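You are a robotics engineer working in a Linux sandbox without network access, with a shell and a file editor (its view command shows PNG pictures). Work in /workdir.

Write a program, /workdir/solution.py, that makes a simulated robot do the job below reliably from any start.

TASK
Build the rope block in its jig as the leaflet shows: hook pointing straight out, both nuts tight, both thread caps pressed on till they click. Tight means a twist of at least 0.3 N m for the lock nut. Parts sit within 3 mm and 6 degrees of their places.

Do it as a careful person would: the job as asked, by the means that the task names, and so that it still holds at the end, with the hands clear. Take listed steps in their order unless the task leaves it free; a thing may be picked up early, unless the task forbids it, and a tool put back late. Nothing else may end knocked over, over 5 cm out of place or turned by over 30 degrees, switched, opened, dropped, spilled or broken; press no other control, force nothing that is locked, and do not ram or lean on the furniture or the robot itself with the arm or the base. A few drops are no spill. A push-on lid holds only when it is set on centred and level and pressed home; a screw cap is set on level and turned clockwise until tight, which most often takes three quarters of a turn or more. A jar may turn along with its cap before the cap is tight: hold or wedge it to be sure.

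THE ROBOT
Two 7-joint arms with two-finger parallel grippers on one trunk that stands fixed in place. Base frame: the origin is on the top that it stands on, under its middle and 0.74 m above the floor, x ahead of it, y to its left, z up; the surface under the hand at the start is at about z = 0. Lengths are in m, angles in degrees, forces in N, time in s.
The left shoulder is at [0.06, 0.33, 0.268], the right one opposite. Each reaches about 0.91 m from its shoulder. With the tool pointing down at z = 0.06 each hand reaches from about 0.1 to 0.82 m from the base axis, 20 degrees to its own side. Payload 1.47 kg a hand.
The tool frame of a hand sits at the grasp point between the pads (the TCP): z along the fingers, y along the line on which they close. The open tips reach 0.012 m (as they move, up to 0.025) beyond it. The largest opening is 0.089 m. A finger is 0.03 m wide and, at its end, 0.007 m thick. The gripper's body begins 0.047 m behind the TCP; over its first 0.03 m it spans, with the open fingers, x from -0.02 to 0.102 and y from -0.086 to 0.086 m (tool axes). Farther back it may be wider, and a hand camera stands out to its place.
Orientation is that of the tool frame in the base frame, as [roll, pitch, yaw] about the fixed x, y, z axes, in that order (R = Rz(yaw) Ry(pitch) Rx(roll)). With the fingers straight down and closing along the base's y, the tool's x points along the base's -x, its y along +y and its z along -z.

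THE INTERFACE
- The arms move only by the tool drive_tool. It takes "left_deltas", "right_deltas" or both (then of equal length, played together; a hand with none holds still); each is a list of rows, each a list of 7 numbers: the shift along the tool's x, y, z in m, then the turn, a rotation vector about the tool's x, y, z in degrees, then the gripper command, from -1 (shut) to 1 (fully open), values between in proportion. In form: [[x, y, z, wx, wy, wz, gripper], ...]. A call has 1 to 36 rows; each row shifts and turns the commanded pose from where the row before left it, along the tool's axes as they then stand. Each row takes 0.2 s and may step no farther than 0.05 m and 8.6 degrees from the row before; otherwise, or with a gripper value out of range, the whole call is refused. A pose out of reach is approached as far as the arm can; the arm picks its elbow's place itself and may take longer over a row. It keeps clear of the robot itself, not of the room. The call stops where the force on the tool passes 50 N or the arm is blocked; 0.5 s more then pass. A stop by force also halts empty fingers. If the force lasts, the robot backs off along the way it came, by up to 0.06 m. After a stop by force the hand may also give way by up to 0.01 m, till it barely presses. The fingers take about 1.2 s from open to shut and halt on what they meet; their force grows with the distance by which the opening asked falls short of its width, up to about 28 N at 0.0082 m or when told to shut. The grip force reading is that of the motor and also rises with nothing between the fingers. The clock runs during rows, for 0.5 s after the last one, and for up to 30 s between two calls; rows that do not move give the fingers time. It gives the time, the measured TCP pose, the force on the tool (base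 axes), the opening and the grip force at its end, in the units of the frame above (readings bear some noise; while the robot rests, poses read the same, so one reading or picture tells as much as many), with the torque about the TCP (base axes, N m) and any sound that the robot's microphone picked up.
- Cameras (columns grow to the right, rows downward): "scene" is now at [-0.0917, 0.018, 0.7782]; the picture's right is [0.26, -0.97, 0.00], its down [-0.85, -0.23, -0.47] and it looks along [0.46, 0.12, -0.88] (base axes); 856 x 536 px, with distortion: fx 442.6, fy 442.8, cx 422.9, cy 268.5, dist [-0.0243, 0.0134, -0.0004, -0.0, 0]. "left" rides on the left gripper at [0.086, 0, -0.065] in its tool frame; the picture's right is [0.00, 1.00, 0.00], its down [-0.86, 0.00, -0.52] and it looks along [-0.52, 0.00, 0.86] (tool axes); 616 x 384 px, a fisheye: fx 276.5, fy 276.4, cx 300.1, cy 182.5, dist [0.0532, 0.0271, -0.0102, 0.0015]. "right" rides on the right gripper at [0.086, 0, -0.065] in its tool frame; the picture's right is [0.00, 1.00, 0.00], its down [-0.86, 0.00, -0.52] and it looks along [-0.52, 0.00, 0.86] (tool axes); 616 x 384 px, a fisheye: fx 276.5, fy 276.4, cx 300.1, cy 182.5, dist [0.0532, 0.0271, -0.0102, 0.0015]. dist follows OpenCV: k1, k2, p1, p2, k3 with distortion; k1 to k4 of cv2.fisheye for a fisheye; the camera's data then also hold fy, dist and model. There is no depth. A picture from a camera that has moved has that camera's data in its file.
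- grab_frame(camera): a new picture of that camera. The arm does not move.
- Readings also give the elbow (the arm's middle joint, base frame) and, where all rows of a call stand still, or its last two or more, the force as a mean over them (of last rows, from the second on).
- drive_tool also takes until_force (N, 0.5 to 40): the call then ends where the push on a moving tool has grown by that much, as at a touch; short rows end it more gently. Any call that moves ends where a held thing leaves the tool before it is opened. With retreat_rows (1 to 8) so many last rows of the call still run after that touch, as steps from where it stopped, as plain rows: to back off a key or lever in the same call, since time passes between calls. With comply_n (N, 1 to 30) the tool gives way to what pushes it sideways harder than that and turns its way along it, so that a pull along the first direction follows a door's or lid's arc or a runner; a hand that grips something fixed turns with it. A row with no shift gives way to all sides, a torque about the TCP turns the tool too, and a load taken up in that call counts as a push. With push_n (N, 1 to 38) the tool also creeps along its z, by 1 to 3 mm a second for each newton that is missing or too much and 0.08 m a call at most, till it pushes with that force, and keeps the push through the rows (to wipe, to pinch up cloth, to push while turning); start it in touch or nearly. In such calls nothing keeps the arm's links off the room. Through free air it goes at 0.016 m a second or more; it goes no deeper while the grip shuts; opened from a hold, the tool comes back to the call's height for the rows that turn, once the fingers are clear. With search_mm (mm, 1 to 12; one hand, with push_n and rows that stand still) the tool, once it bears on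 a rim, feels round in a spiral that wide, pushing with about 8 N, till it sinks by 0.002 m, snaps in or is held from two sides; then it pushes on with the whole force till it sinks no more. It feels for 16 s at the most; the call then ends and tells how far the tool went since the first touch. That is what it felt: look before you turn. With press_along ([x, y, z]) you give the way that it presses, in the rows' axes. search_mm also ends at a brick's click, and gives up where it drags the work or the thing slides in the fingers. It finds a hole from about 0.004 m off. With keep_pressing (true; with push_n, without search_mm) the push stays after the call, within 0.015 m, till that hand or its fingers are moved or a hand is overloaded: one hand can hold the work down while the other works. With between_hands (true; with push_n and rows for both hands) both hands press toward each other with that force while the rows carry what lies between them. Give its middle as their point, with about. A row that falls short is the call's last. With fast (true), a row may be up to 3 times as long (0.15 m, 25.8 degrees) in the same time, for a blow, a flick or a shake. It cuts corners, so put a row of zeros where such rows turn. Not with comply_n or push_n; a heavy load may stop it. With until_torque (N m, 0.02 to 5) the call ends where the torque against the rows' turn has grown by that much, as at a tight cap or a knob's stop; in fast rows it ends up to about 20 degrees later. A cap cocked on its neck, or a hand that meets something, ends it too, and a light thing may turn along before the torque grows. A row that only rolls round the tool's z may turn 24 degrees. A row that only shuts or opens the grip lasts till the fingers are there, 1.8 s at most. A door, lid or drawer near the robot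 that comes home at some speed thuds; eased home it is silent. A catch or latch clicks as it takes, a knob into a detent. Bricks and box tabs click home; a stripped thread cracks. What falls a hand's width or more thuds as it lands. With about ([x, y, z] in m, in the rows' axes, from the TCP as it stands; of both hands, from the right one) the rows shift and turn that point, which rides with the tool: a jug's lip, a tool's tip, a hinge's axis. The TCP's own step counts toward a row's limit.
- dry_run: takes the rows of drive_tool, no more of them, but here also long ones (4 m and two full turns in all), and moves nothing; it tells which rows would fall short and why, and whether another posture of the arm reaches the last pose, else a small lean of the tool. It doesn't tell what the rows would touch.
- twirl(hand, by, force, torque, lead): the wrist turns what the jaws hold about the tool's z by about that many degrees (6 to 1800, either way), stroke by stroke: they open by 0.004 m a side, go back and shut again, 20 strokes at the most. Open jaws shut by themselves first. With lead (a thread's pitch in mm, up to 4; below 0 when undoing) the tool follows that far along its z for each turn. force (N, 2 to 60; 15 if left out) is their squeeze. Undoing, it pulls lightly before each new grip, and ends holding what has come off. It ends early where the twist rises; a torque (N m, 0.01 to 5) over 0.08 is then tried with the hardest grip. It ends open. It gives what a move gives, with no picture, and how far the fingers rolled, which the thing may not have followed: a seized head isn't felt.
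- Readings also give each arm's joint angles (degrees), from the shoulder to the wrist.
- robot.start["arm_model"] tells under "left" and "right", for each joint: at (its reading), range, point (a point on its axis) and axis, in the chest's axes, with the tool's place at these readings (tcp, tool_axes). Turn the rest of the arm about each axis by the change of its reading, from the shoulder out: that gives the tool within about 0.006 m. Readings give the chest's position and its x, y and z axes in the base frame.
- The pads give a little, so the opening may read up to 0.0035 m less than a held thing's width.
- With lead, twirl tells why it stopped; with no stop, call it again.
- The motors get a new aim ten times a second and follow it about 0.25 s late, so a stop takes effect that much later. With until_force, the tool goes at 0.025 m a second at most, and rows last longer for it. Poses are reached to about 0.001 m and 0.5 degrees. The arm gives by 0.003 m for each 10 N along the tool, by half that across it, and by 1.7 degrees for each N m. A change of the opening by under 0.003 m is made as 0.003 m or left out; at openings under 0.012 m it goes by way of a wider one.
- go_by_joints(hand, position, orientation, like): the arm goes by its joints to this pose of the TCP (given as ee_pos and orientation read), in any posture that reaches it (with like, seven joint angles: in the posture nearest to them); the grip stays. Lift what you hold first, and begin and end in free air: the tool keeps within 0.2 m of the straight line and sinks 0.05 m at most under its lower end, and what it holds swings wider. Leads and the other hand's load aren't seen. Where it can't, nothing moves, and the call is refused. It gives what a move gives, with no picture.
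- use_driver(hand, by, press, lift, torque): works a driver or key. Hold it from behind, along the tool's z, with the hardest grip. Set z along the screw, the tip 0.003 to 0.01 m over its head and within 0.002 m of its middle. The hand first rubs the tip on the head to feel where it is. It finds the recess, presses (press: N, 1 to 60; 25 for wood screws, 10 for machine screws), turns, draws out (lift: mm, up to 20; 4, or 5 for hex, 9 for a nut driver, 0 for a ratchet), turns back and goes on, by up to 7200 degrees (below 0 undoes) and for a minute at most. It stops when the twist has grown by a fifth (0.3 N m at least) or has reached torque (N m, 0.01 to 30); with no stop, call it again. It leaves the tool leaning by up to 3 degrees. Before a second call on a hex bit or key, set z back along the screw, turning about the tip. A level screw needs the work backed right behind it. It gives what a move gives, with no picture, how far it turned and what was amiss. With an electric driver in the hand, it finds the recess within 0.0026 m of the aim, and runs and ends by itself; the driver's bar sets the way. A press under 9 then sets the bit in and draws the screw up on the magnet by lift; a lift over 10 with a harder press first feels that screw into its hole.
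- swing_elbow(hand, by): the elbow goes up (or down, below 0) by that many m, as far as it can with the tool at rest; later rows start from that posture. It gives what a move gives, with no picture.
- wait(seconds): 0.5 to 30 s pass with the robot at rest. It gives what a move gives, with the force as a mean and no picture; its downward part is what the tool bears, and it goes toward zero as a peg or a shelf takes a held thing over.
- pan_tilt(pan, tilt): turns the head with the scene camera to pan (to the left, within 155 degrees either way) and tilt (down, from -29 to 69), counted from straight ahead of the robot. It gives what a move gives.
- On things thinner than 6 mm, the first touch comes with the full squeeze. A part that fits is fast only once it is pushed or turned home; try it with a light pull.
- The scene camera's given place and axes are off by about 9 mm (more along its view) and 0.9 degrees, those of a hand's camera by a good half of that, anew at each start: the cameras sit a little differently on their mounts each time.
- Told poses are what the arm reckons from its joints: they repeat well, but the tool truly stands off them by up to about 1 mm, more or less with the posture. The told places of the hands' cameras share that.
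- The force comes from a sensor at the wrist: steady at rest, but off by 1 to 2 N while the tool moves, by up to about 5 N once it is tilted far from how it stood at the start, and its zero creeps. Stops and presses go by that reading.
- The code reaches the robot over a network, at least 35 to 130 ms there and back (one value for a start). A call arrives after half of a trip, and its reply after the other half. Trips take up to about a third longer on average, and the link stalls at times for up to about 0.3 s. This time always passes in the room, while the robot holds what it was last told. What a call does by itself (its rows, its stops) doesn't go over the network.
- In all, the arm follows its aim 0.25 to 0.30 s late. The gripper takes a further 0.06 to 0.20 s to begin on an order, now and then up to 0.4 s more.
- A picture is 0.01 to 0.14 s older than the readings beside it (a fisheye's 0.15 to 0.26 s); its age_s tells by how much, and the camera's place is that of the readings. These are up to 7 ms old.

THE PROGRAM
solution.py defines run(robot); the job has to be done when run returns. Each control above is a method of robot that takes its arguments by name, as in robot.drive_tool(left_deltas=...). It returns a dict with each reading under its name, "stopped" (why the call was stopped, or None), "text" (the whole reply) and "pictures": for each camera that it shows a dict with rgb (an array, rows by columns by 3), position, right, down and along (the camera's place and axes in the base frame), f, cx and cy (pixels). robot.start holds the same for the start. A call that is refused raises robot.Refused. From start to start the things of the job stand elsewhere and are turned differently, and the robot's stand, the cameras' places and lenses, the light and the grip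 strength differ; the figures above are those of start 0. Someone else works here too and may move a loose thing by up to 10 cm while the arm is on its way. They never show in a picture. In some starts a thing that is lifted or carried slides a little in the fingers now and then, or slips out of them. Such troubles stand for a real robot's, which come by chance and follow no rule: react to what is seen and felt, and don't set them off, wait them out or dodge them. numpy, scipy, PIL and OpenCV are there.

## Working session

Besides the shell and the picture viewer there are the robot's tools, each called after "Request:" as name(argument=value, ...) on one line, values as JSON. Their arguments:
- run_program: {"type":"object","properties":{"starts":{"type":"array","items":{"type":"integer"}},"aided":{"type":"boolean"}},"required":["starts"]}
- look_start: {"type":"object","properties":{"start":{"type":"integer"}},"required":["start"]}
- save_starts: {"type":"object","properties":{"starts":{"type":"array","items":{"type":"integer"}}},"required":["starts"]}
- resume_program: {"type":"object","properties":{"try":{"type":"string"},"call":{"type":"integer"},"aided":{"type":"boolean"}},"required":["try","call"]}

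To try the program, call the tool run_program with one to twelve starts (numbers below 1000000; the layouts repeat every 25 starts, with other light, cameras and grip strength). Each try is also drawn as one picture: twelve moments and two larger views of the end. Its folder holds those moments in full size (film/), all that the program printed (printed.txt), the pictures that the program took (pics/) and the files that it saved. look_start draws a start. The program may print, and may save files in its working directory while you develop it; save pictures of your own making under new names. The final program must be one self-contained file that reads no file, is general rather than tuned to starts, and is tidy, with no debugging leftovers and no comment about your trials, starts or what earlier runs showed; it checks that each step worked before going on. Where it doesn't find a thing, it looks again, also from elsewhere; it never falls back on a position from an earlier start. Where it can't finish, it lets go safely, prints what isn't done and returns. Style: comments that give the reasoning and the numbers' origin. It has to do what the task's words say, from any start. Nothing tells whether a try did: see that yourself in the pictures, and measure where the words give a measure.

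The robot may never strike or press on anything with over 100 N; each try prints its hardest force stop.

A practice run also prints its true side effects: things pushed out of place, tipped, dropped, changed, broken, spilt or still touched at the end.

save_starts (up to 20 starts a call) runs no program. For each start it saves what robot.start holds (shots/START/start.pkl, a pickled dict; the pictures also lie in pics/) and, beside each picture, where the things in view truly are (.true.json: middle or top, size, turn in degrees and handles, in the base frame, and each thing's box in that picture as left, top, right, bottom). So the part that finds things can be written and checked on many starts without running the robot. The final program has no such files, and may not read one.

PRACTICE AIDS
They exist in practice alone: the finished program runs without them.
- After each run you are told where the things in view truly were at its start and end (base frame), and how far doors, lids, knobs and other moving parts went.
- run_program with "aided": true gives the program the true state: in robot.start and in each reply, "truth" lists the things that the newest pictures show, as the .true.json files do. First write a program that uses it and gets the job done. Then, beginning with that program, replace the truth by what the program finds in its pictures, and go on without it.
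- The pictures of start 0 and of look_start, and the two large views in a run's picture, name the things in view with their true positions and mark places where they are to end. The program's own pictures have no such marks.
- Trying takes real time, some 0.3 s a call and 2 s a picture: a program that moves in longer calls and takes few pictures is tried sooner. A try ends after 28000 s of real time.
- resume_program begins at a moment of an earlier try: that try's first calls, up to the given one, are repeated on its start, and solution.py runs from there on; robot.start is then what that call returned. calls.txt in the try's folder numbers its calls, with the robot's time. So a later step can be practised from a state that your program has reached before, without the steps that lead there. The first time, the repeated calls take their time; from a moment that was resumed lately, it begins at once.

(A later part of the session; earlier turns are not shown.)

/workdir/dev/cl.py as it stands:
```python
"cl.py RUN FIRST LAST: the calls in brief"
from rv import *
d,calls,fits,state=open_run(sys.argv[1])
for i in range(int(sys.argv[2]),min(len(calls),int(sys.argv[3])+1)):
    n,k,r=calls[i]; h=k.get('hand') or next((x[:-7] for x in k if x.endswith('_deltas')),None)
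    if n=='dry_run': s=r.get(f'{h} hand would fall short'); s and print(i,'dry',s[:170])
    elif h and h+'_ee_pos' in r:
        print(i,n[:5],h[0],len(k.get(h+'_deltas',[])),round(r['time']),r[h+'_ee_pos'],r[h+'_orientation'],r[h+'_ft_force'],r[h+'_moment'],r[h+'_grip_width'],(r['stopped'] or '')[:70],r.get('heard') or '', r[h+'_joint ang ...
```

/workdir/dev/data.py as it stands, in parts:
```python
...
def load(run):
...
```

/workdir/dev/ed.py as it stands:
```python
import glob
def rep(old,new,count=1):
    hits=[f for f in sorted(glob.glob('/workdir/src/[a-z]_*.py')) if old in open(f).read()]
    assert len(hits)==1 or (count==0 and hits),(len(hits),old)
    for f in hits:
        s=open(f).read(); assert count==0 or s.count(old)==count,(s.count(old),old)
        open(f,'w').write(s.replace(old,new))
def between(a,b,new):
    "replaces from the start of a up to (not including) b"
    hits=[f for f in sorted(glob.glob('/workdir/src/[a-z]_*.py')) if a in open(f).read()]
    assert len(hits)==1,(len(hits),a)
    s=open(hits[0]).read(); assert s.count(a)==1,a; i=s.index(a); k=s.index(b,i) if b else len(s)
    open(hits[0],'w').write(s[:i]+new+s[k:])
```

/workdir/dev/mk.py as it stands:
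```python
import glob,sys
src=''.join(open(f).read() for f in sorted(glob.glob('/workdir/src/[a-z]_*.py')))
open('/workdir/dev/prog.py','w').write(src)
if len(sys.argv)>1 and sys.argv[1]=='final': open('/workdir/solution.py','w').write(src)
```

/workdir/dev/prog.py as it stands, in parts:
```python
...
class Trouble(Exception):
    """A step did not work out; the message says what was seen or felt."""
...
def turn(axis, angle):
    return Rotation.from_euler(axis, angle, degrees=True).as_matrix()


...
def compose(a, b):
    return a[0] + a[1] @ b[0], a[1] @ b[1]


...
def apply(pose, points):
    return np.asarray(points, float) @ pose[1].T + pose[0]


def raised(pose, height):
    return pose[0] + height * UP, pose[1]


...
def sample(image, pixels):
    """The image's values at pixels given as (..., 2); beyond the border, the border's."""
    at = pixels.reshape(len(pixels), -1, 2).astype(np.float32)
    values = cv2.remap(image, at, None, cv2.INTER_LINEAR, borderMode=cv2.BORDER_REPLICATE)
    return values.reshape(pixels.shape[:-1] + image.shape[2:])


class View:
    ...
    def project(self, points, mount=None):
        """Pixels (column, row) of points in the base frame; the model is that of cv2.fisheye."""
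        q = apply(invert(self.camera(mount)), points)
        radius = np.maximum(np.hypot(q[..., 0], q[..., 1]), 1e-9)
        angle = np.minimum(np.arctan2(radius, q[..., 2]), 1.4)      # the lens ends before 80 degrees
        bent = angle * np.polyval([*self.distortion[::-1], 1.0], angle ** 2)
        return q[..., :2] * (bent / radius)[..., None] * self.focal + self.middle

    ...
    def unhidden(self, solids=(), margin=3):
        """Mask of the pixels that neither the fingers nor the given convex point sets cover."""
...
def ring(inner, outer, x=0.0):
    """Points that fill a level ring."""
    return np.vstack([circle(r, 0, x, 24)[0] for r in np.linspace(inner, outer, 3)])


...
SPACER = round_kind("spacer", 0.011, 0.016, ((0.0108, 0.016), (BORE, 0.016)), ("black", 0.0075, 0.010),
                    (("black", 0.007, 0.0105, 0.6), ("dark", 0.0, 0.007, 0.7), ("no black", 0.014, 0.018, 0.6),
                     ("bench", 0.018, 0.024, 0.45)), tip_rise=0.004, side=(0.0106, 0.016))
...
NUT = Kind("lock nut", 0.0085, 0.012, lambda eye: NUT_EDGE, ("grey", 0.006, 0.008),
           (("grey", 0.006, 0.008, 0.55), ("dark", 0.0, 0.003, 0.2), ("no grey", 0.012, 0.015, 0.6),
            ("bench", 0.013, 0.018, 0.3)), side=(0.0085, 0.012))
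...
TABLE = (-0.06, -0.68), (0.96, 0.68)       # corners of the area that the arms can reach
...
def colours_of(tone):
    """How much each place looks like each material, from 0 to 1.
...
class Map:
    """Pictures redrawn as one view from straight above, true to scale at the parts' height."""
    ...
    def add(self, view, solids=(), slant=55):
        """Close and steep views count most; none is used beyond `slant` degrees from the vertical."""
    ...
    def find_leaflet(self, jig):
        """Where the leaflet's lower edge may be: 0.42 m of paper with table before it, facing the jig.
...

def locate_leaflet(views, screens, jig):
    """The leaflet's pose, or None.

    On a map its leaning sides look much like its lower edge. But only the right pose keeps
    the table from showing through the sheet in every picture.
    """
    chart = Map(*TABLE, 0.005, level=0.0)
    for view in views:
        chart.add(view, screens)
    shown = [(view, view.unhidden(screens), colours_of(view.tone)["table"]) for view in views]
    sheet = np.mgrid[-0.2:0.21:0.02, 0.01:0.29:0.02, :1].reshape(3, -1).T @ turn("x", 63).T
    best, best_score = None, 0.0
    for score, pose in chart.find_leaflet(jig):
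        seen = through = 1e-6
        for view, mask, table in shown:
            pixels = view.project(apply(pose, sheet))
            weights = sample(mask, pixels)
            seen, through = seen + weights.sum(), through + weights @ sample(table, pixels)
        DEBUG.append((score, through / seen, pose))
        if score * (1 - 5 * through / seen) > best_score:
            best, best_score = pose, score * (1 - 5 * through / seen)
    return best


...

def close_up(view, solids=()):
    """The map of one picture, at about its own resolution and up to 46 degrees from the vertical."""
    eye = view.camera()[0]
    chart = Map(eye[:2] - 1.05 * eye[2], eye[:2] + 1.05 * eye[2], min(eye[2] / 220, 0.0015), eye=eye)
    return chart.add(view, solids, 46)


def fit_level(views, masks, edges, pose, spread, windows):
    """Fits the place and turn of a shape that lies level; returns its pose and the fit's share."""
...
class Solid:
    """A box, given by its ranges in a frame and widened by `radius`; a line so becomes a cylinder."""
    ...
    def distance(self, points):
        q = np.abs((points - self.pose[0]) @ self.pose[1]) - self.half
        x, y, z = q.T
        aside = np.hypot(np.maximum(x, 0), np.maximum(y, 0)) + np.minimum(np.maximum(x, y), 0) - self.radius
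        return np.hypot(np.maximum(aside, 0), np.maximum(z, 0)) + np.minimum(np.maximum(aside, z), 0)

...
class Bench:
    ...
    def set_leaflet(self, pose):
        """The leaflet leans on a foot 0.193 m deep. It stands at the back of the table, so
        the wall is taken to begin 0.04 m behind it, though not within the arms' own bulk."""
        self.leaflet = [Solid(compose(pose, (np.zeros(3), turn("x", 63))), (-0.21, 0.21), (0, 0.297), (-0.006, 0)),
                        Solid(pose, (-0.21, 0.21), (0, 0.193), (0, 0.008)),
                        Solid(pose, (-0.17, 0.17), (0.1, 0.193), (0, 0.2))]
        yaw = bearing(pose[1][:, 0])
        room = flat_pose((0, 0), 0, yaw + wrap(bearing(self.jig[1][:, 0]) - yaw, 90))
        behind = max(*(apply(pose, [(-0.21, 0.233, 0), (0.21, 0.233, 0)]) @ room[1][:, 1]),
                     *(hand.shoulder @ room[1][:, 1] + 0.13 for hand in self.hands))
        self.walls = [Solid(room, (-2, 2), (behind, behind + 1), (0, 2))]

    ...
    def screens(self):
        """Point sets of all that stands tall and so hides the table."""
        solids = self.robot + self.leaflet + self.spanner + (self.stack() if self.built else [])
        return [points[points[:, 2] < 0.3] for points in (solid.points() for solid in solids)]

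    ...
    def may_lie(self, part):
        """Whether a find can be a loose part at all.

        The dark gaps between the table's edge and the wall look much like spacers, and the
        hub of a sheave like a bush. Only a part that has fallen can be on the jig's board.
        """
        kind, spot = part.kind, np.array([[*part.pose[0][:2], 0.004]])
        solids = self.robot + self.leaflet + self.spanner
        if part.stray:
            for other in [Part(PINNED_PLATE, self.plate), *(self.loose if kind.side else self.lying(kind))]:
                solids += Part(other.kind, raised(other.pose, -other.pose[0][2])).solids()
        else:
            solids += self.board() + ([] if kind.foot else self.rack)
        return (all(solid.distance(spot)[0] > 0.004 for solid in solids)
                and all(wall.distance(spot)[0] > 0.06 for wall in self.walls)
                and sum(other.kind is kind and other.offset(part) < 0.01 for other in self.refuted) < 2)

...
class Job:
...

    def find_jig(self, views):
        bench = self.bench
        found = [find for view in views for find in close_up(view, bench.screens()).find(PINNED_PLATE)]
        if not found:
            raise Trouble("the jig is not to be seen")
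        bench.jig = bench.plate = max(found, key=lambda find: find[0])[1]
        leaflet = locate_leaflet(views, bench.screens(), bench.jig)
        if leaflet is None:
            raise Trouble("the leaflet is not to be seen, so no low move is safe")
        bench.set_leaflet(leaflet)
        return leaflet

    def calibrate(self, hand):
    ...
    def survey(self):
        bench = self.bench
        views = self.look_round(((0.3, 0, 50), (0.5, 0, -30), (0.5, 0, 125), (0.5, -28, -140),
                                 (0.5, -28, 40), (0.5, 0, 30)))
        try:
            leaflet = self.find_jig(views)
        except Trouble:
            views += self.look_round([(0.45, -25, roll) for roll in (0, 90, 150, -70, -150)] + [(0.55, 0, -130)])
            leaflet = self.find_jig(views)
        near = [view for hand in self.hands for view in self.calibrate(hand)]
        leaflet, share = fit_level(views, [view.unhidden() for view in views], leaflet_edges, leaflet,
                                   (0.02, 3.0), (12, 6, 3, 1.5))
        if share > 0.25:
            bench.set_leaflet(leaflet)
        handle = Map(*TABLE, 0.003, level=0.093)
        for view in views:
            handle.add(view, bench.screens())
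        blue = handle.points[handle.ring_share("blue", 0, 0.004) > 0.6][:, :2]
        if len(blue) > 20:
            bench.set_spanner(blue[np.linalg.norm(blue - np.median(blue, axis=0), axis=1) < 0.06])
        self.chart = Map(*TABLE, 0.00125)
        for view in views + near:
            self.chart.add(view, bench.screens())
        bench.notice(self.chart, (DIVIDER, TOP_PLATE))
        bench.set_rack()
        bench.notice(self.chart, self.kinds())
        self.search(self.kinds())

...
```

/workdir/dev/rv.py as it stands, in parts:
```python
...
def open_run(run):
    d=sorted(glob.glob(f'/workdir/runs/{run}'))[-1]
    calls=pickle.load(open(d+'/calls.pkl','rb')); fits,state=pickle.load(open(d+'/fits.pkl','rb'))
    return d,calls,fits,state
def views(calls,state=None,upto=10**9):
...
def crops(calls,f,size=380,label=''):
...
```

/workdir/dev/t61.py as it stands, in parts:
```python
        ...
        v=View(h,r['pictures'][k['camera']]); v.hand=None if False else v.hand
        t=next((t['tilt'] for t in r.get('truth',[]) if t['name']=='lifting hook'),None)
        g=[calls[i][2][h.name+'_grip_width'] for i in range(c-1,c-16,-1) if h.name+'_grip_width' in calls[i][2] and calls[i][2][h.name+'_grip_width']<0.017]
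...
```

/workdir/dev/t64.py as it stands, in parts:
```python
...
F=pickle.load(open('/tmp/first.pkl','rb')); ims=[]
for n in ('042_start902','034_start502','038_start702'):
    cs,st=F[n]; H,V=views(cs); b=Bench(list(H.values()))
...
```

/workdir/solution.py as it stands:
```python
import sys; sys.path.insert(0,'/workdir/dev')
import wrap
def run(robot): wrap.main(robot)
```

```bash
cd /workdir && cat > /tmp/e4.py <<'E'
import sys; sys.path.insert(0,'/workdir/dev')
from ed import *
between('def locate_leaflet(views','def close_up(view','''def leaflet_poses(views, screens, jig):
    """Clearly different poses that the leaflet may have, the likeliest first.

    On a map its leaning sides look much like its lower edge. But with those poses the table
    would show through a tenth of the sheet or more.
    """
    chart = Map(*TABLE, 0.005, level=0.0)
    for view in views:
        chart.add(view, screens)
    shown = [(view, view.unhidden(screens), colours_of(view.tone)["table"]) for view in views]
    sheet = np.mgrid[-0.2:0.21:0.02, 0.01:0.29:0.02, :1].reshape(3, -1).T @ turn("x", 63).T
    found, poses = [], []
    for score, pose in chart.find_leaflet(jig):
        seen = through = 1e-6
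        for view, mask, table in shown:
            pixels = view.project(apply(pose, sheet))
            weights = sample(mask, pixels)
            seen, through = seen + weights.sum(), through + weights @ sample(table, pixels)
        found.append((score * (1 - 5 * through / seen), pose))
    for score, pose in sorted(found, key=lambda item: -item[0]):
        if score > 0 and all(np.abs(apply(pose, sheet) - apply(other, sheet)).max() > 0.04 for other in poses):
            poses.append(pose)
    return poses


''')
rep('''        leaflet = locate_leaflet(views, bench.screens(), bench.jig)
        if leaflet is None:
            raise Trouble("the leaflet is not to be seen, so no low move is safe")
        bench.set_leaflet(leaflet)
        return leaflet
''','''        poses = leaflet_poses(views, bench.screens(), bench.jig)
        if not poses:
            raise Trouble("the leaflet is not to be seen, so no low move is safe")
        bench.set_leaflet(poses[0])
        return poses[:4]
''')
rep('''    def find_jig(self, views):
''','''    def find_jig(self, views):
        """Places the jig and the leaflet roughly; returns the poses that the leaflet may have."""
''')
rep("leaflet = self.find_jig(views)","poses = self.find_jig(views)",2)
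rep('''        leaflet, share = fit_level(views, [view.unhidden() for view in views], leaflet_edges, leaflet,
                                   (0.02, 3.0), (12, 6, 3, 1.5))
        if share > 0.25:
            bench.set_leaflet(leaflet)
''','''        masks = [view.unhidden() for view in views]
        leaflet, share = max((fit_level(views, masks, leaflet_edges, pose, (0.02, 3.0), (12, 6, 3, 1.5))
                              for pose in poses), key=lambda fit: fit[1])
        if share > 0.35:        # the right pose has 0.5 or more, a wrong one about 0.25
            bench.set_leaflet(leaflet)
''')
rep('''        the wall is taken to begin 0.04 m behind it, though not within the arms' own bulk."""
        self.leaflet = [Solid(compose(pose, (np.zeros(3), turn("x", 63))), (-0.21, 0.21), (0, 0.297), (-0.006, 0)),
                        Solid(pose, (-0.21, 0.21), (0, 0.193), (0, 0.008)),
                        Solid(pose, (-0.17, 0.17), (0.1, 0.193), (0, 0.2))]
''','''        the wall is taken to begin 0.04 m behind it, though not within the arms' own bulk.
        The block behind the sheet is generous, so that no hand gets astride its top."""
        self.leaflet = [Solid(compose(pose, (np.zeros(3), turn("x", 63))), (-0.22, 0.22), (0, 0.305), (-0.04, 0)),
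                        Solid(pose, (-0.21, 0.21), (0, 0.193), (0, 0.008)),
                        Solid(pose, (-0.22, 0.22), (0.135, 0.193), (0, 0.275))]
''')
rep('''                and all(wall.distance(spot)[0] > 0.06 for wall in self.walls)
''','''                and all(wall.distance(spot)[0] > (0.06 if kind in (SPACER, NUT) else 0.0) for wall in self.walls)
''')
E
python3 /tmp/e4.py && python3 dev/mk.py; for s in 901 903; do echo == $s; sed -n '/===== hook/,$p' runs/042_start$s/log.txt | head -42 | cut -c1-150; done
```

```text
== 901
[852 1189s] ===== hook on the hook pin at 32 mm
[852 1189s] choose hook [ 0.472 -0.016] right [53, 41, 3, 91, 0]
[860 1202s]    fit measure [-0.44 -0.98] -1.8 q 0.99
[863 1206s] lower -0.2 F[-0.3, -0.1, 0.1] M[0.0, -0.03, -0.01]
[864 1208s] grip 14.4
[868 1216s] grip 0.0
[868 1216s] !! hook on the hook pin at 32 mm: INJECTED drop at [ 0.355 -0.042  0.151]
[876 1226s] look_at [ 0.35 -0.04] True
[876 1226s] choose hook [0.384 0.047] left [46, -40, 3, 38, 0]
[884 1237s]    fit measure [0.78 0.86] -4.7 q 0.76
[887 1241s] lower 14.0 F[-0.3, 1.0, 0.7] M[-0.07, 0.05, -0.02]
[889 1243s] !! hook on the hook pin at 32 mm: the fingers missed the hook, ending 22 mm apart
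[891 1244s] climb [47, -40, 14, 34, 0]
[891 1244s] choose hook [0.385 0.047] left [47, -40, 3, 34, 0]
[895 1247s]    fit measure [0.34 0.04] -0.0 q 0.81
[898 1250s] lower 13.8 F[0.4, 0.4, 0.1] M[-0.07, 0.02, 0.0]
[900 1253s] !! hook on the hook pin at 32 mm: the fingers missed the hook, ending 22 mm apart
[902 1254s] climb [47, -40, 14, 34, 0]
[902 1254s] choose hook [0.385 0.047] left [47, -40, 3, 34, 0]
[906 1259s]    fit measure [0.09 0.29] 0.2 q 0.81
[909 1264s] lower 13.2 F[0.0, 0.4, 0.0] M[-0.05, 0.02, 0.0]
[912 1272s] drag hook [0.385 0.117 0.   ] True
[912 1272s] choose hook [0.385 0.117] left [42, -33, 3, 26, 0]
[916 1275s]    fit measure [ 2.68 -0.57] -0.3 q 0.77
[919 1279s] lower 14.0 F[0.3, 0.2, -0.7] M[-0.04, 0.05, -0.01]
[921 1281s] !! hook on the hook pin at 32 mm: the fingers missed the hook, ending 22 mm apart
[923 1282s] climb [43, -33, 14, 26, 0]
[923 1282s] choose hook [0.387 0.115] left [43, -33, 3, 26, 0]
[927 1285s]    fit measure [ 0.82 -0.41] 0.2 q 0.78
[930 1289s] lower 13.8 F[-0.2, 0.8, 0.2] M[-0.06, 0.04, -0.01]
[932 1291s] !! hook on the hook pin at 32 mm: the fingers missed the hook, ending 22 mm apart
[934 1292s] climb [43, -33, 14, 26, 0]
[934 1292s] choose hook [0.387 0.114] left [43, -33, 3, 26, 0]
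[938 1298s]    fit measure [0.59 0.43] -0.1 q 0.81
[941 1302s] lower 13.1 F[0.3, 0.4, -0.7] M[-0.06, 0.06, 0.0]
[944 1310s] drag hook [0.422 0.174 0.   ] True
[944 1310s] choose hook [0.422 0.174] left [43, -24, 3, 17, 0]
[948 1314s]    fit measure [ 3.2  -4.45] -6.5 q 0.76
[951 1317s] lower 13.8 F[-0.5, 0.7, 1.4] M[-0.11, 0.06, 0.0]
[953 1320s] !! hook on the hook pin at 32 mm: the fingers missed the hook, ending 22 mm apart
[955 1320s] climb [43, -25, 14, 12, 0]
[955 1320s] choose hook [0.421 0.169] left [43, -25, 3, 12, 0]
== 903
[318 474s] ===== hook on the hook pin at 32 mm
[318 474s] choose hook [0.415 0.336] left [39, 2, 3, 32, 0]
[325 484s]    fit measure [-0.02  0.  ] -3.6 q 0.98
[328 488s] lower -0.1 F[-0.3, 0.0, 0.2] M[0.0, -0.05, 0.01]
[329 490s] grip 14.3
[333 494s] grip 0.0
[333 494s] !! hook on the hook pin at 32 mm: INJECTED drop at [0.431 0.199 0.115]
[336 497s] climb [39, -20, 16, 11, 0]
[340 500s] look_at [0.43 0.2 ] True
[340 500s] choose hook [0.377 0.291] left [35, -9, 3, 9, 0]
[347 508s]    fit measure [-3.08 -2.79] -0.0 q 0.95
[347 508s]    fit measure [ 0.58 -0.8 ] -0.8 q 0.98
[350 513s] lower -0.1 F[0.0, 0.1, 0.4] M[-0.03, 0.0, 0.01]
[351 514s] grip 14.0
[355 520s] grip 0.0
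[355 520s] !! hook on the hook pin at 32 mm: INJECTED drop at [0.341 0.049 0.161]
[360 525s] look_at [0.34 0.05] True
[360 525s] choose hook [0.453 0.141] left [47, -26, 3, 17, -6]
[367 533s]    fit measure [-0.3 -0.4] -1.0 q 0.75
[370 537s] lower 13.1 F[-0.3, -0.2, 0.7] M[0.01, -0.03, 0.0]
[372 540s] !! hook on the hook pin at 32 mm: the fingers missed the hook, ending 22 mm apart
[374 541s] climb [46, -27, 14, 16, -6]
[374 541s] choose hook [0.452 0.141] left [47, -26, 3, 16, -6]
[378 543s]    fit measure [1.47 0.93] 0.1 q 0.73
[381 547s] lower 13.3 F[-0.2, 0.2, 0.4] M[-0.04, -0.02, 0.01]
[383 549s] !! hook on the hook pin at 32 mm: the fingers missed the hook, ending 22 mm apart
[385 550s] climb [46, -27, 14, 16, -6]
[385 550s] choose hook [0.454 0.14 ] left [47, -26, 3, 16, -6]
[389 555s]    fit measure [0.57 0.05] -0.1 q 0.78
[392 560s] lower 12.6 F[0.2, -0.1, 0.8] M[0.0, 0.04, 0.02]
[395 568s] drag hook [0.419 0.201 0.   ] True
[395 568s] choose hook [0.419 0.201] left [42, -21, 3, 10, 0]
[399 571s]    fit measure [-2.36 -0.13] 0.0 q 1.0
[399 571s]    fit measure [ 3.23 -0.63] -0.2 q 0.77
[402 575s] lower 13.6 F[0.1, -0.1, 0.6] M[-0.02, -0.01, 0.02]
[404 578s] !! hook on the hook pin at 32 mm: the fingers missed the hook, ending 22 mm apart
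[406 579s] climb [42, -21, 13, 11, 0]
[406 579s] choose hook [0.421 0.198] left [42, -21, 3, 11, 0]
[410 581s]    fit measure [0.07 0.12] -0.0 q 1.0
[410 581s]    fit measure [0.19 0.29] 0.1 q 0.77
[413 585s] lower 13.4 F[-0.7, -0.1, 2.2] M[0.0, 0.05, 0.01]
[415 587s] !! hook on the hook pin at 32 mm: the fingers missed the hook, ending 22 mm apart
```

```bash
cd /workdir/dev && python3 - <<'E'
from rv import *
ims=[]
for run,cs in (('042_start901',(860,884,916)),('042_start903',(347,367,399))):
    d,calls,fits,state=open_run(run)
    for f in fits:
        if f['who']=='measure' and f['calls'][0] in cs and len(f['px'][0])>130: ims+=crops(calls,f)
sheet(ims,3)
E
sed -n '/===== lock nut on the main/,$p' ../runs/042_start904/log.txt | grep -v "^#" | cut -c1-140 | head -70
```

```text
[1483 2209s] ===== lock nut on the main pin at 75 mm
[1483 2209s] choose lock nut [0.519 0.17 ] left [49, -19, 3, 49, 0]
[1490 2220s]    fit measure [-0.13 -0.13] -0.0 q 1.0
[1490 2220s]    fit measure [-0.91 -0.17] -22.6 q 1.0
[1493 2224s] lower -0.2 F[-0.1, 0.2, 0.2] M[-0.06, -0.02, 0.0]
[1494 2226s] grip 17.2
[1498 2233s] grip 0.0
[1498 2233s] !! lock nut on the main pin at 75 mm: INJECTED drop at [0.36  0.099 0.162]
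[1503 2238s] look_at [0.36 0.1 ] True
[1503 2238s] choose lock nut [0.45  0.066] left [47, -34, 3, 4, 0]
[1510 2247s]    fit measure [0.28 0.11] -0.0 q 0.99
[1510 2247s]    fit measure [ 0.18 -0.16] 19.7 q 1.0
[1513 2251s] lower -0.3 F[0.4, 0.2, 0.3] M[-0.05, 0.06, 0.0]
[1514 2253s] grip 16.8
[1518 2258s] grip 0.0
[1518 2258s] !! lock nut on the main pin at 75 mm: INJECTED drop at [0.409 0.08  0.116]
[1521 2260s] climb [43, -36, 16, -11, 0]
[1525 2264s] look_at [0.41 0.08] True
[1525 2264s] choose lock nut [0.428 0.072] left [45, -35, 3, 5, 0]
[1532 2273s]    fit measure [-0.26 -0.03] 0.0 q 0.99
[1532 2273s]    fit measure [-0.34  0.81] -2.1 q 1.0
[1535 2277s] lower -0.2 F[0.2, 0.1, 0.2] M[-0.04, 0.03, 0.01]
[1536 2279s] grip 16.8
[1540 2283s] grip 0.0
[1540 2283s] !! lock nut on the main pin at 75 mm: INJECTED drop at [0.411 0.079 0.099]
[1543 2286s] climb [43, -36, 14, -11, 0]
[1547 2290s] look_at [0.41 0.08] True
[1547 2290s] choose lock nut [0.427 0.073] left [45, -35, 3, 5, 0]
[1554 2298s]    fit measure [ 0.34 -0.08] 0.0 q 1.0
[1554 2298s]    fit measure [-0.07 -0.48] -1.5 q 1.0
[1557 2302s] lower -0.7 F[0.2, 0.7, -0.1] M[-0.13, 0.04, 0.01]
[1558 2304s] grip 16.8
[1567 2312s]    fit measure_held [-0.7  0.4] 0.4 q 1.0
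[1567 2312s]    fit measure_pins [-0.05  0.17] 0.1 q 0.88
[1570 2317s] lower 10.1 F[-0.1, 0.6, 0.2] M[-0.05, -0.04, 0.0]
[1572 2320s] feel_for_hole True
[1574 2323s] lower 0.2 F[-0.4, 0.4, 0.0] M[-0.06, -0.05, 0.01]
[1579 2328s]    fit measure_pins [-0.02 -0.17] -0.0 q 0.83
[1582 2330s]    fit measure_pins [0.34 0.18] 0.0 q 0.67
[1582 2330s] seated lock nut on the main pin at 75 mm False
[1586 2334s] look_at [0.3  0.07] True
[1590 2337s] look_at [0.38 0.  ] True
[1597 2344s] look_at [0.15 0.  ] True
[1604 2351s] look_at [0.38 0.22] True
[1611 2358s] look_at [0.15 0.22] True
[1619 2368s] look_at [ 0.38 -0.22] True
[1627 2378s] look_at [0.6 0. ] True
[1635 2389s] look_at [ 0.15 -0.22] True
[1643 2400s] look_at [0.6  0.22] True
[1650 2407s] look_at [0.38 0.47] True
[1658 2416s] look_at [ 0.6  -0.22] True
[1666 2425s] look_at [0.15 0.47] True
[1673 2432s] look_at [0.6  0.47] True
[1673 2432s] look_at [0.8 0. ] False
[1678 2441s] look_at [0.8  0.22] False
[1680 2443s] look_at [ 0.38 -0.47] False
[1686 2452s] look_at [ 0.15 -0.47] True
[1686 2452s] look_at [ 0.8  -0.22] False
[1693 2461s] look_at [ 0.6  -0.47] True
[1701 2472s] look_at [0.8  0.47] True
[1709 2485s] look_at [ 0.8  -0.47] True
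[1709 2485s] choose lock nut [0.218 0.167] left [23, -46, 3, 87, 0]
[1717 2498s]    fit measure [-0.26 -0.28] -0.6 q 1.0
[1720 2503s] lower -0.5 F[-0.3, 0.4, 0.0] M[-0.07, -0.03, 0.0]
[1721 2504s] grip 16.8
[1725 2511s] grip 0.0
[1725 2511s] !! lock nut on the main pin at 75 mm: INJECTED drop at [0.238 0.109 0.152]
[1730 2517s] look_at [0.24 0.11] True
[1737 2525s] look_at [0.15 0.  ] True
[1744 2532s] look_at [0.15 0.22] True
```

View /tmp/m_a.png

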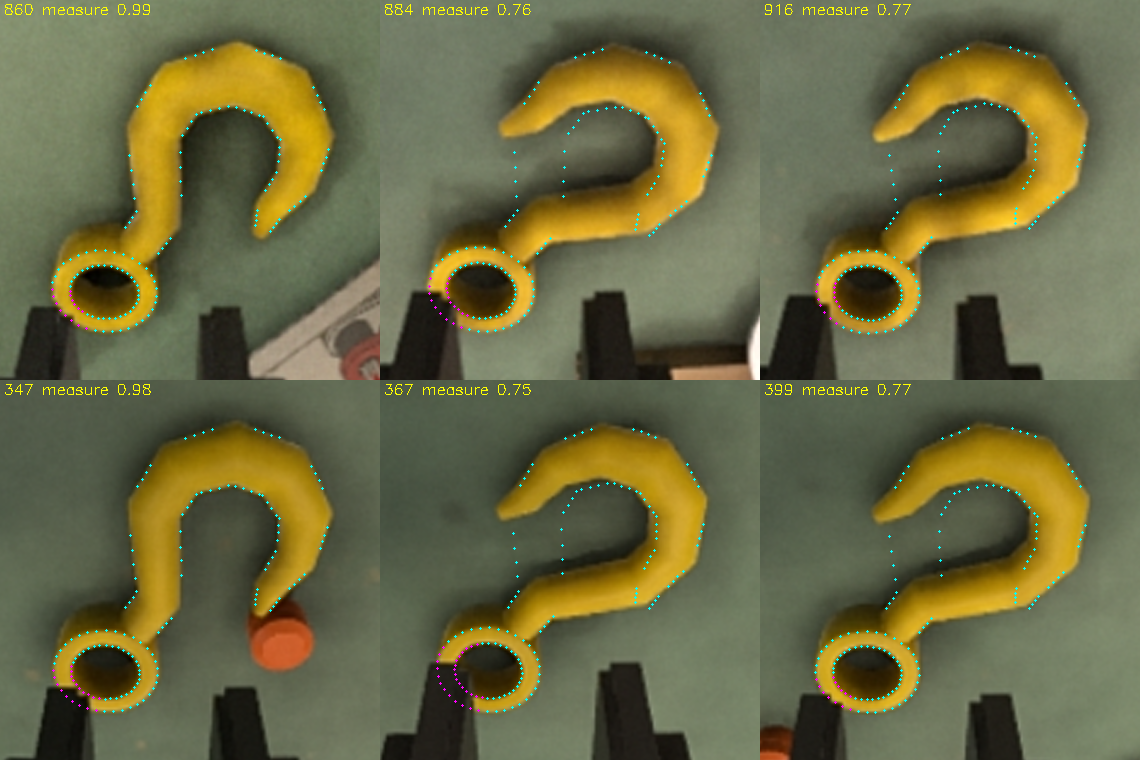

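```bash
cd /workdir/dev && python3 - <<'E'
from rv import *
ims=[]
def cut(calls,state,c,p,half=45):
    H,V=views([calls[0]]+calls[c-1:c+1],state); v=list(V.values())[-1]; u=v.project(np.array([p]))[0]; s=190/half
    M=np.array([[s,0,190-s*u[0]],[0,s,190-s*u[1]]]); im=cv2.warpAffine(v.pic['rgb'],M,(380,380),flags=cv2.INTER_CUBIC); cv2.putText(im,str(c),(3,14),0,.5,(255,255,0)); return im,v
d,calls,fits,state=open_run('042_start904')
for c in (1579,1582,1586):
    im,v=cut(calls,state,c,(0.3,0.071,0.096)); ims.append(im)
    pl=[f for f in fits if f['who']=='measure_pins' and f['calls'][0]<=c][-1]['pose']
    px=v.project(apply(raised(pl,.096),ring(.006,.008))); t=sample(v.tone,px); l=np.log(t[:,1]); print(c,np.percentile(l,[10,50,90]).round(2),np.percentile(np.log(t[:,0])-l,[10,50,90]).round(2),np.percentile(np.log(t[:,2])-l,[10,50,90]).round(2),sample(colours_of(v.tone)['grey'],px).mean())
d,calls,fits,state=open_run('042_start902')
for c in (270,284,288):
    im,v=cut(calls,state,c,(0.549,-0.034,0.019),60); ims.append(im); print([t for t in v.truth if 'bush' in t['name']])
sheet(ims,3)
E
grep -c INJECTED ../runs/042_start90*/log.txt; grep -h "seated.*False" ../runs/0[234]*/log.txt | cut -d' ' -f3- | sort | uniq -c
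```

```text
1579 [-0.85 -0.05  0.32] [0.16 0.38 1.26] [0.09 0.14 0.19] 0.4575713
1582 [-1.08 -0.62  0.49] [0.15 0.86 1.5 ] [0.07 0.13 0.21] 0.40699956
1586 [-0.78  0.    0.31] [0.17 0.33 1.22] [0.12 0.15 0.17] 0.45728377
[{'name': 'brass hook bush', 'centre': [0.549, -0.034, 0.019], 'size': [0.019, 0.019, 0.016], 'yaw': -150.0, 'tilt': 0, 'foot_top_z': [0.011, 0.027]}]
[{'name': 'brass hook bush', 'centre': [0.549, -0.034, 0.019], 'size': [0.019, 0.019, 0.016], 'yaw': -150.0, 'tilt': 0, 'foot_top_z': [0.011, 0.027]}]
[{'name': 'brass hook bush', 'centre': [0.549, -0.034, 0.019], 'size': [0.019, 0.019, 0.016], 'yaw': -150.0, 'tilt': 0, 'foot_top_z': [0.011, 0.027]}]
../runs/042_start900/log.txt:12
../runs/042_start901/log.txt:13
../runs/042_start902/log.txt:4
../runs/042_start903/log.txt:2
../runs/042_start904/log.txt:28
../runs/042_start905/log.txt:9
      1 seated brass bush on the hook pin at 32 mm False
      2 seated divider plate on the main pin at 48 mm False
      1 seated lock nut on the main pin at 75 mm False
      2 seated spacer on the hook pin at 52 mm False
```

View /tmp/m_a.png

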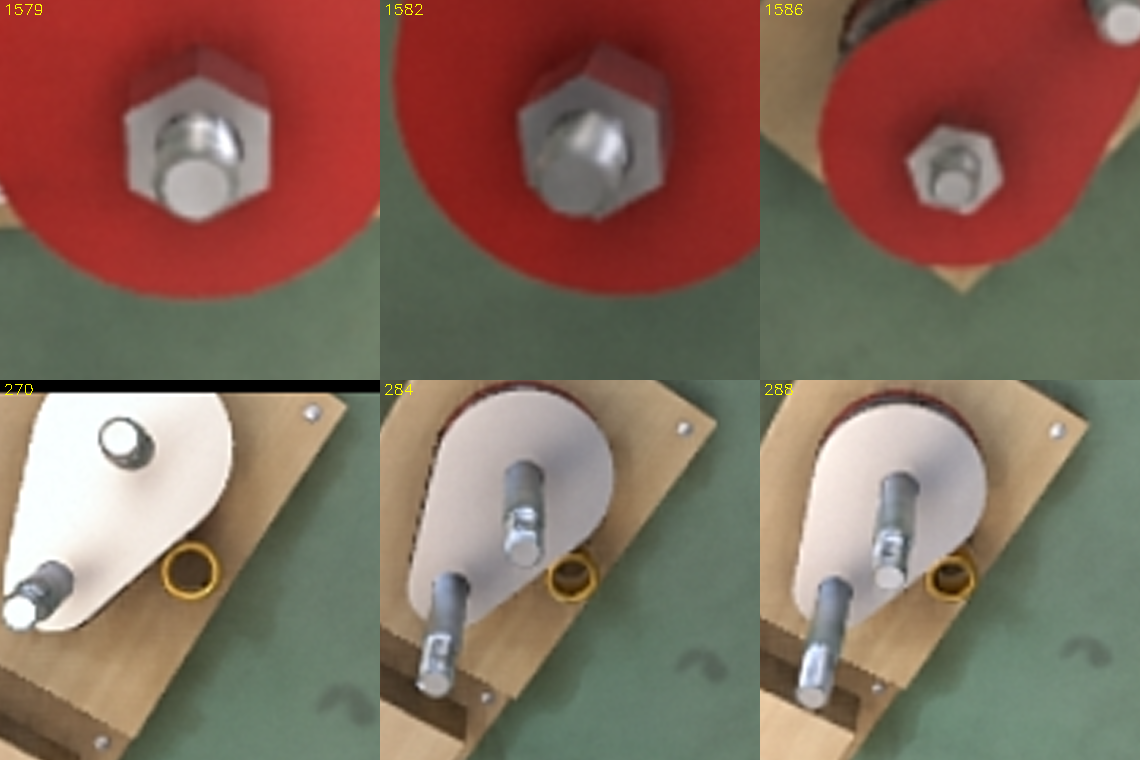

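```bash
cd /workdir/dev && python3 - <<'E'
from rv import *
ims=[]
def cut(calls,state,c,p,half=22):
    H,V=views([calls[0]]+calls[c-1:c+1],state); v=list(V.values())[-1]; u=v.project(np.array([p]))[0]; s=130/half
    M=np.array([[s,0,130-s*u[0]],[0,s,130-s*u[1]]]); im=cv2.warpAffine(v.pic['rgb'],M,(260,260),flags=cv2.INTER_CUBIC); cv2.putText(im,str(c),(3,14),0,.5,(255,255,0)); return im,v
d,calls,fits,state=open_run('042_start904')
for c in (1490,1510,1532,1554,1567,1579,1717):
    T=[t for t in calls[c][2]['truth'] if 'nut' in t['name']]; print(c,[(t['centre'],t['tilt'],t['yaw']) for t in T])
    h=calls[c][1]['camera']; tcp=calls[c-1][2][h+'_ee_pos']; t=min(T,key=lambda t:math.dist(t['centre'][:2],tcp[:2]))
    ims.append(cut(calls,state,c,t['centre'],45 if c in(1567,1579) else 22)[0])
d,calls,fits,state=open_run('042_start901')
for c in (860,884): print([(t['centre'],t['tilt'],t['yaw']) for t in calls[c][2]['truth'] if t['name']=='lifting hook'])
d,calls,fits,state=open_run('042_start900')
for c in (1106,): print([(t['centre'],t['tilt'],t['yaw']) for t in calls[c][2]['truth'] if 'cap' in t['name']])
sheet(ims,4)
E
python3 cl.py 042_start904 1568 1577 | cut -c1-170; python3 - <<'E'
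import glob,pickle,collections,os
# which parts were ever upside down, and what became of them
for d in sorted(glob.glob('/workdir/runs/042*')):
    calls=pickle.load(open(d+'/calls.pkl','rb')); seen=set()
    for i,(n,k,r) in enumerate(calls):
        if n=='grab_frame':
            for t in r.get('truth',[]):
                if t.get('tilt',0)>120:
                    key=(t['name'],round(t['centre'][0],1),round(t['centre'][1],1),round(t['centre'][2],2))
                    if key not in seen: seen.add(key); print(d[-3:],i,t['name'],t['centre'],t['tilt'])
E
```

```text
1490 [([0.218, 0.168, 0.006], 0, -49.0), ([0.519, 0.171, 0.006], 0, 156.0)]
1510 [([0.218, 0.168, 0.006], 0, -49.0), ([0.451, 0.066, 0.006], 180, 79.0)]
1532 [([0.218, 0.168, 0.006], 0, -49.0), ([0.428, 0.073, 0.006], 180, 58.0)]
1554 [([0.218, 0.168, 0.006], 0, -49.0), ([0.428, 0.073, 0.006], 180, 58.0)]
1567 [([0.218, 0.168, 0.006], 0, -49.0), ([0.24, 0.102, 0.141], 180, -1.0)]
1579 [([0.218, 0.168, 0.006], 0, -49.0), ([0.299, 0.071, 0.08], 180, -2.0)]
1717 [([0.218, 0.168, 0.006], 0, -49.0), ([0.299, 0.071, 0.08], 180, -2.0)]
[([0.471, 0.018, 0.008], 0, 93.0)]
[([0.409, 0.024, 0.008], 180, -42.0)]
[([0.251, 0.121, 0.096], 0, -111.0), ([0.519, -0.136, 0.008], 180, -128.0)]
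1568 drive l 3 2313 [0.3001, 0.0696, 0.1626] [179.9, -0.1, -91.3] [0.0, 0.0, -0.2] [-0.02, 0.01, 0.0] 0.0168   
1569 drive l 6 2315 [0.2989, 0.0692, 0.1281] [179.9, -0.1, -91.3] [-0.5, -0.1, -0.2] [-0.01, -0.07, 0.0] 0.0168   
1570 drive l 13 2317 [0.2994, 0.0691, 0.1223] [179.9, -0.1, -91.3] [-0.1, 0.6, 0.2] [-0.05, -0.04, 0.0] 0.0168 stopped in row 7 (left hand): the force on the tool changed
1571 drive l 5 2319 [0.2993, 0.0695, 0.1213] [179.9, -0.1, -91.3] [0.1, 0.4, 0.2] [-0.06, 0.01, 0.0] 0.0168   
1572 drive l 5 2320 [0.2993, 0.0694, 0.1193] [179.9, 0.1, -91.2] [0.2, 2.9, 1.0] [0.0, -0.09, 0.0] 0.0168   
1573 drive l 1 2321 [0.2993, 0.0694, 0.1193] [179.9, 0.1, -91.2] [0.5, 2.8, 0.9] [-0.01, -0.05, 0.0] 0.0168   
1574 drive l 6 2323 [0.2994, 0.0694, 0.1124] [179.9, -0.1, -91.3] [-0.4, 0.4, 0.0] [-0.06, -0.05, 0.01] 0.0168   
1575 drive l 2 2325 [0.2994, 0.0694, 0.1124] [179.9, -0.1, -91.3] [-0.5, 0.3, 0.0] [-0.07, -0.07, 0.0] 0.0312   
1576 drive l 2 2326 [0.299, 0.0688, 0.1501] [-180.0, -0.2, -91.3] [0.1, -0.4, 0.4] [0.02, 0.01, 0.0] 0.0312   
1577 drive l 1 2327 [0.2997, 0.1001, 0.1496] [179.9, -0.2, -91.3] [0.0, 0.2, 0.2] [-0.05, 0.0, 0.0] 0.0884   
900 979 thread cap [0.352, -0.118, 0.008] 180
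900 1072 thread cap [0.317, -0.024, 0.008] 180
900 1099 thread cap [0.519, -0.136, 0.008] 180
900 1128 thread cap [0.658, -0.051, 0.008] 180
901 128 black spacer [0.482, 0.295, 0.008] 180
901 178 black spacer [0.364, -0.079, 0.008] 180
901 321 black spacer [0.36, -0.046, 0.14] 180
901 325 black spacer [0.239, -0.046, 0.14] 180
901 352 black spacer [0.363, -0.028, 0.008] 180
901 416 black spacer [0.411, 0.121, 0.008] 180
901 717 divider plate [0.35, -0.08, 0.012] 162
901 876 divider plate [0.351, -0.079, 0.012] 162
901 876 lifting hook [0.409, 0.024, 0.008] 180
901 916 lifting hook [0.411, 0.091, 0.008] 180
901 980 lifting hook [0.479, 0.201, 0.008] 180
902 157 rope sheave [0.533, -0.103, 0.008] 180
902 193 rope sheave [0.54, -0.06, 0.143] 180
902 197 rope sheave [0.541, 0.06, 0.143] 180
902 206 rope sheave [0.571, 0.0, 0.02] 180
903 265 brass hook bush [0.614, 0.448, 0.008] 180
903 274 brass hook bush [0.36, 0.055, 0.144] 180
903 278 brass hook bush [0.24, 0.054, 0.144] 180
903 289 brass hook bush [0.301, 0.025, 0.04] 180
903 360 lifting hook [0.475, 0.114, 0.008] 180
903 399 lifting hook [0.444, 0.172, 0.008] 180
903 463 lifting hook [0.478, 0.255, 0.008] 180
903 495 lifting hook [0.455, 0.243, 0.008] 180
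903 538 lifting hook [0.424, 0.301, 0.008] 180
904 229 divider plate [0.353, -0.117, 0.002] 180
904 251 divider plate [0.348, -0.112, 0.002] 180
904 324 divider plate [0.207, 0.097, 0.002] 180
904 376 divider plate [0.149, 0.062, 0.002] 180
904 385 divider plate [0.24, 0.083, 0.137] 180
904 389 divider plate [0.36, 0.083, 0.137] 180
904 400 divider plate [0.299, 0.052, 0.03] 180
904 526 rope sheave [0.126, 0.114, 0.008] 180
904 542 rope sheave [0.24, 0.099, 0.143] 180
904 546 rope sheave [0.36, 0.101, 0.143] 180
904 555 rope sheave [0.3, 0.069, 0.04] 180
904 790 black spacer [0.452, 0.006, 0.008] 180
904 806 black spacer [0.361, 0.054, 0.143] 180
904 810 black spacer [0.241, 0.053, 0.144] 180
904 819 black spacer [0.301, 0.023, 0.06] 180
904 1334 top cheek plate [0.378, 0.095, 0.01] 172
904 1351 top cheek plate [0.397, 0.102, 0.003] 180
904 1423 top cheek plate [0.432, 0.022, 0.003] 180
904 1462 top cheek plate [0.36, 0.084, 0.138] 180
904 1466 top cheek plate [0.24, 0.087, 0.138] 180
904 1483 top cheek plate [0.299, 0.054, 0.071] 180
904 1503 lock nut [0.451, 0.066, 0.006] 180
904 1525 lock nut [0.428, 0.073, 0.006] 180
904 1563 lock nut [0.36, 0.099, 0.141] 180
904 1567 lock nut [0.24, 0.102, 0.141] 180
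904 1579 lock nut [0.299, 0.071, 0.08] 180
905 571 black spacer [0.31, -0.046, 0.141] 180
905 575 black spacer [0.19, -0.045, 0.141] 180
905 587 black spacer [0.249, -0.075, 0.06] 180
905 896 thread cap [0.189, -0.198, 0.008] 180
905 1048 thread cap [0.359, -0.107, 0.008] 180
905 1078 thread cap [0.453, 0.008, 0.008] 180
```

View /tmp/m_a.png

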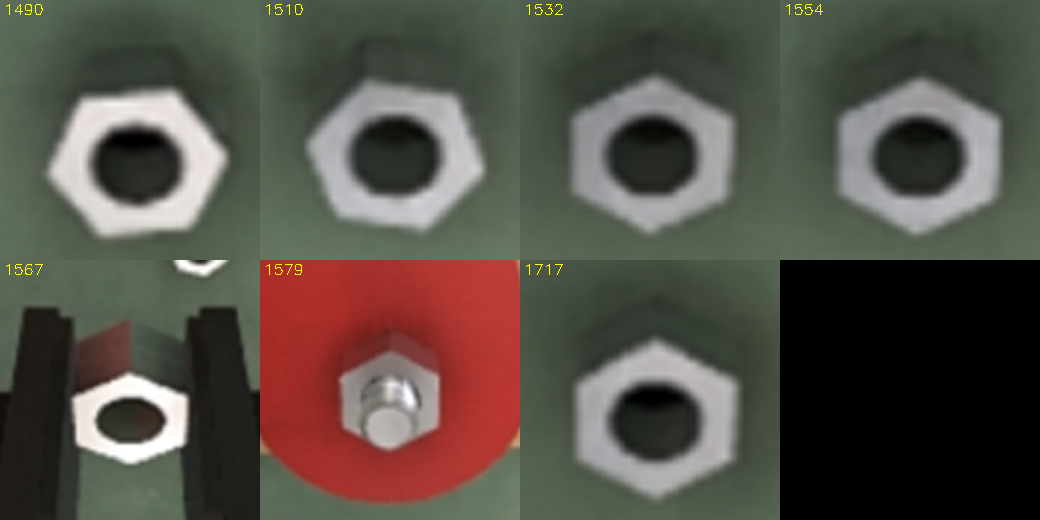

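```bash
cd /workdir; ls; ls dev | head -100; wc -l src/*.py; cat dev/faults.txt
```

```text
dev
pics
runs
shots
solution.py
src
start0
__pycache__
cal0.py
cam0.py
cl.py
data.py
devsol.py
e1.py
e2.py
e3.py
e30.py
e31.py
e32.py
ed.py
faults.txt
good_041.py
lay.py
lib0.py
lib1.py
mk.py
mont.py
p1.py
p2.py
p3.py
prog.py
rec.py
res.py
rs.py
rv.py
stack1.py
t1.py
t10.py
t11.py
t12.py
t13.py
t14.py
t15.py
t16.py
t17.py
t18.py
t19.py
t2.py
t20.py
t21.py
t22.py
t23.py
t24.py
t25.py
t26.py
t27.py
t28.py
t29.py
t3.py
t30.py
t31.py
t32.py
t33.py
t34.py
t35.py
t36.py
t37.py
t38.py
t39.py
t4.py
t40.py
t41.py
t42.py
t43.py
t44.py
t45.py
t46.py
t47.py
t48.py
t49.py
t5.py
t50.py
t6.py
t60.py
t61.py
t62.py
t63.py
t64.py
t65.py
t7.py
t8.py
t9.py
view.py
wrap.py
x1.py
    80 src/a_head.py
   159 src/b_view.py
   219 src/c_hand.py
   214 src/d_parts.py
   226 src/e_find.py
   228 src/f_bench.py
   181 src/g_move.py
   745 src/h_job.py
  2052 total
0.45
```

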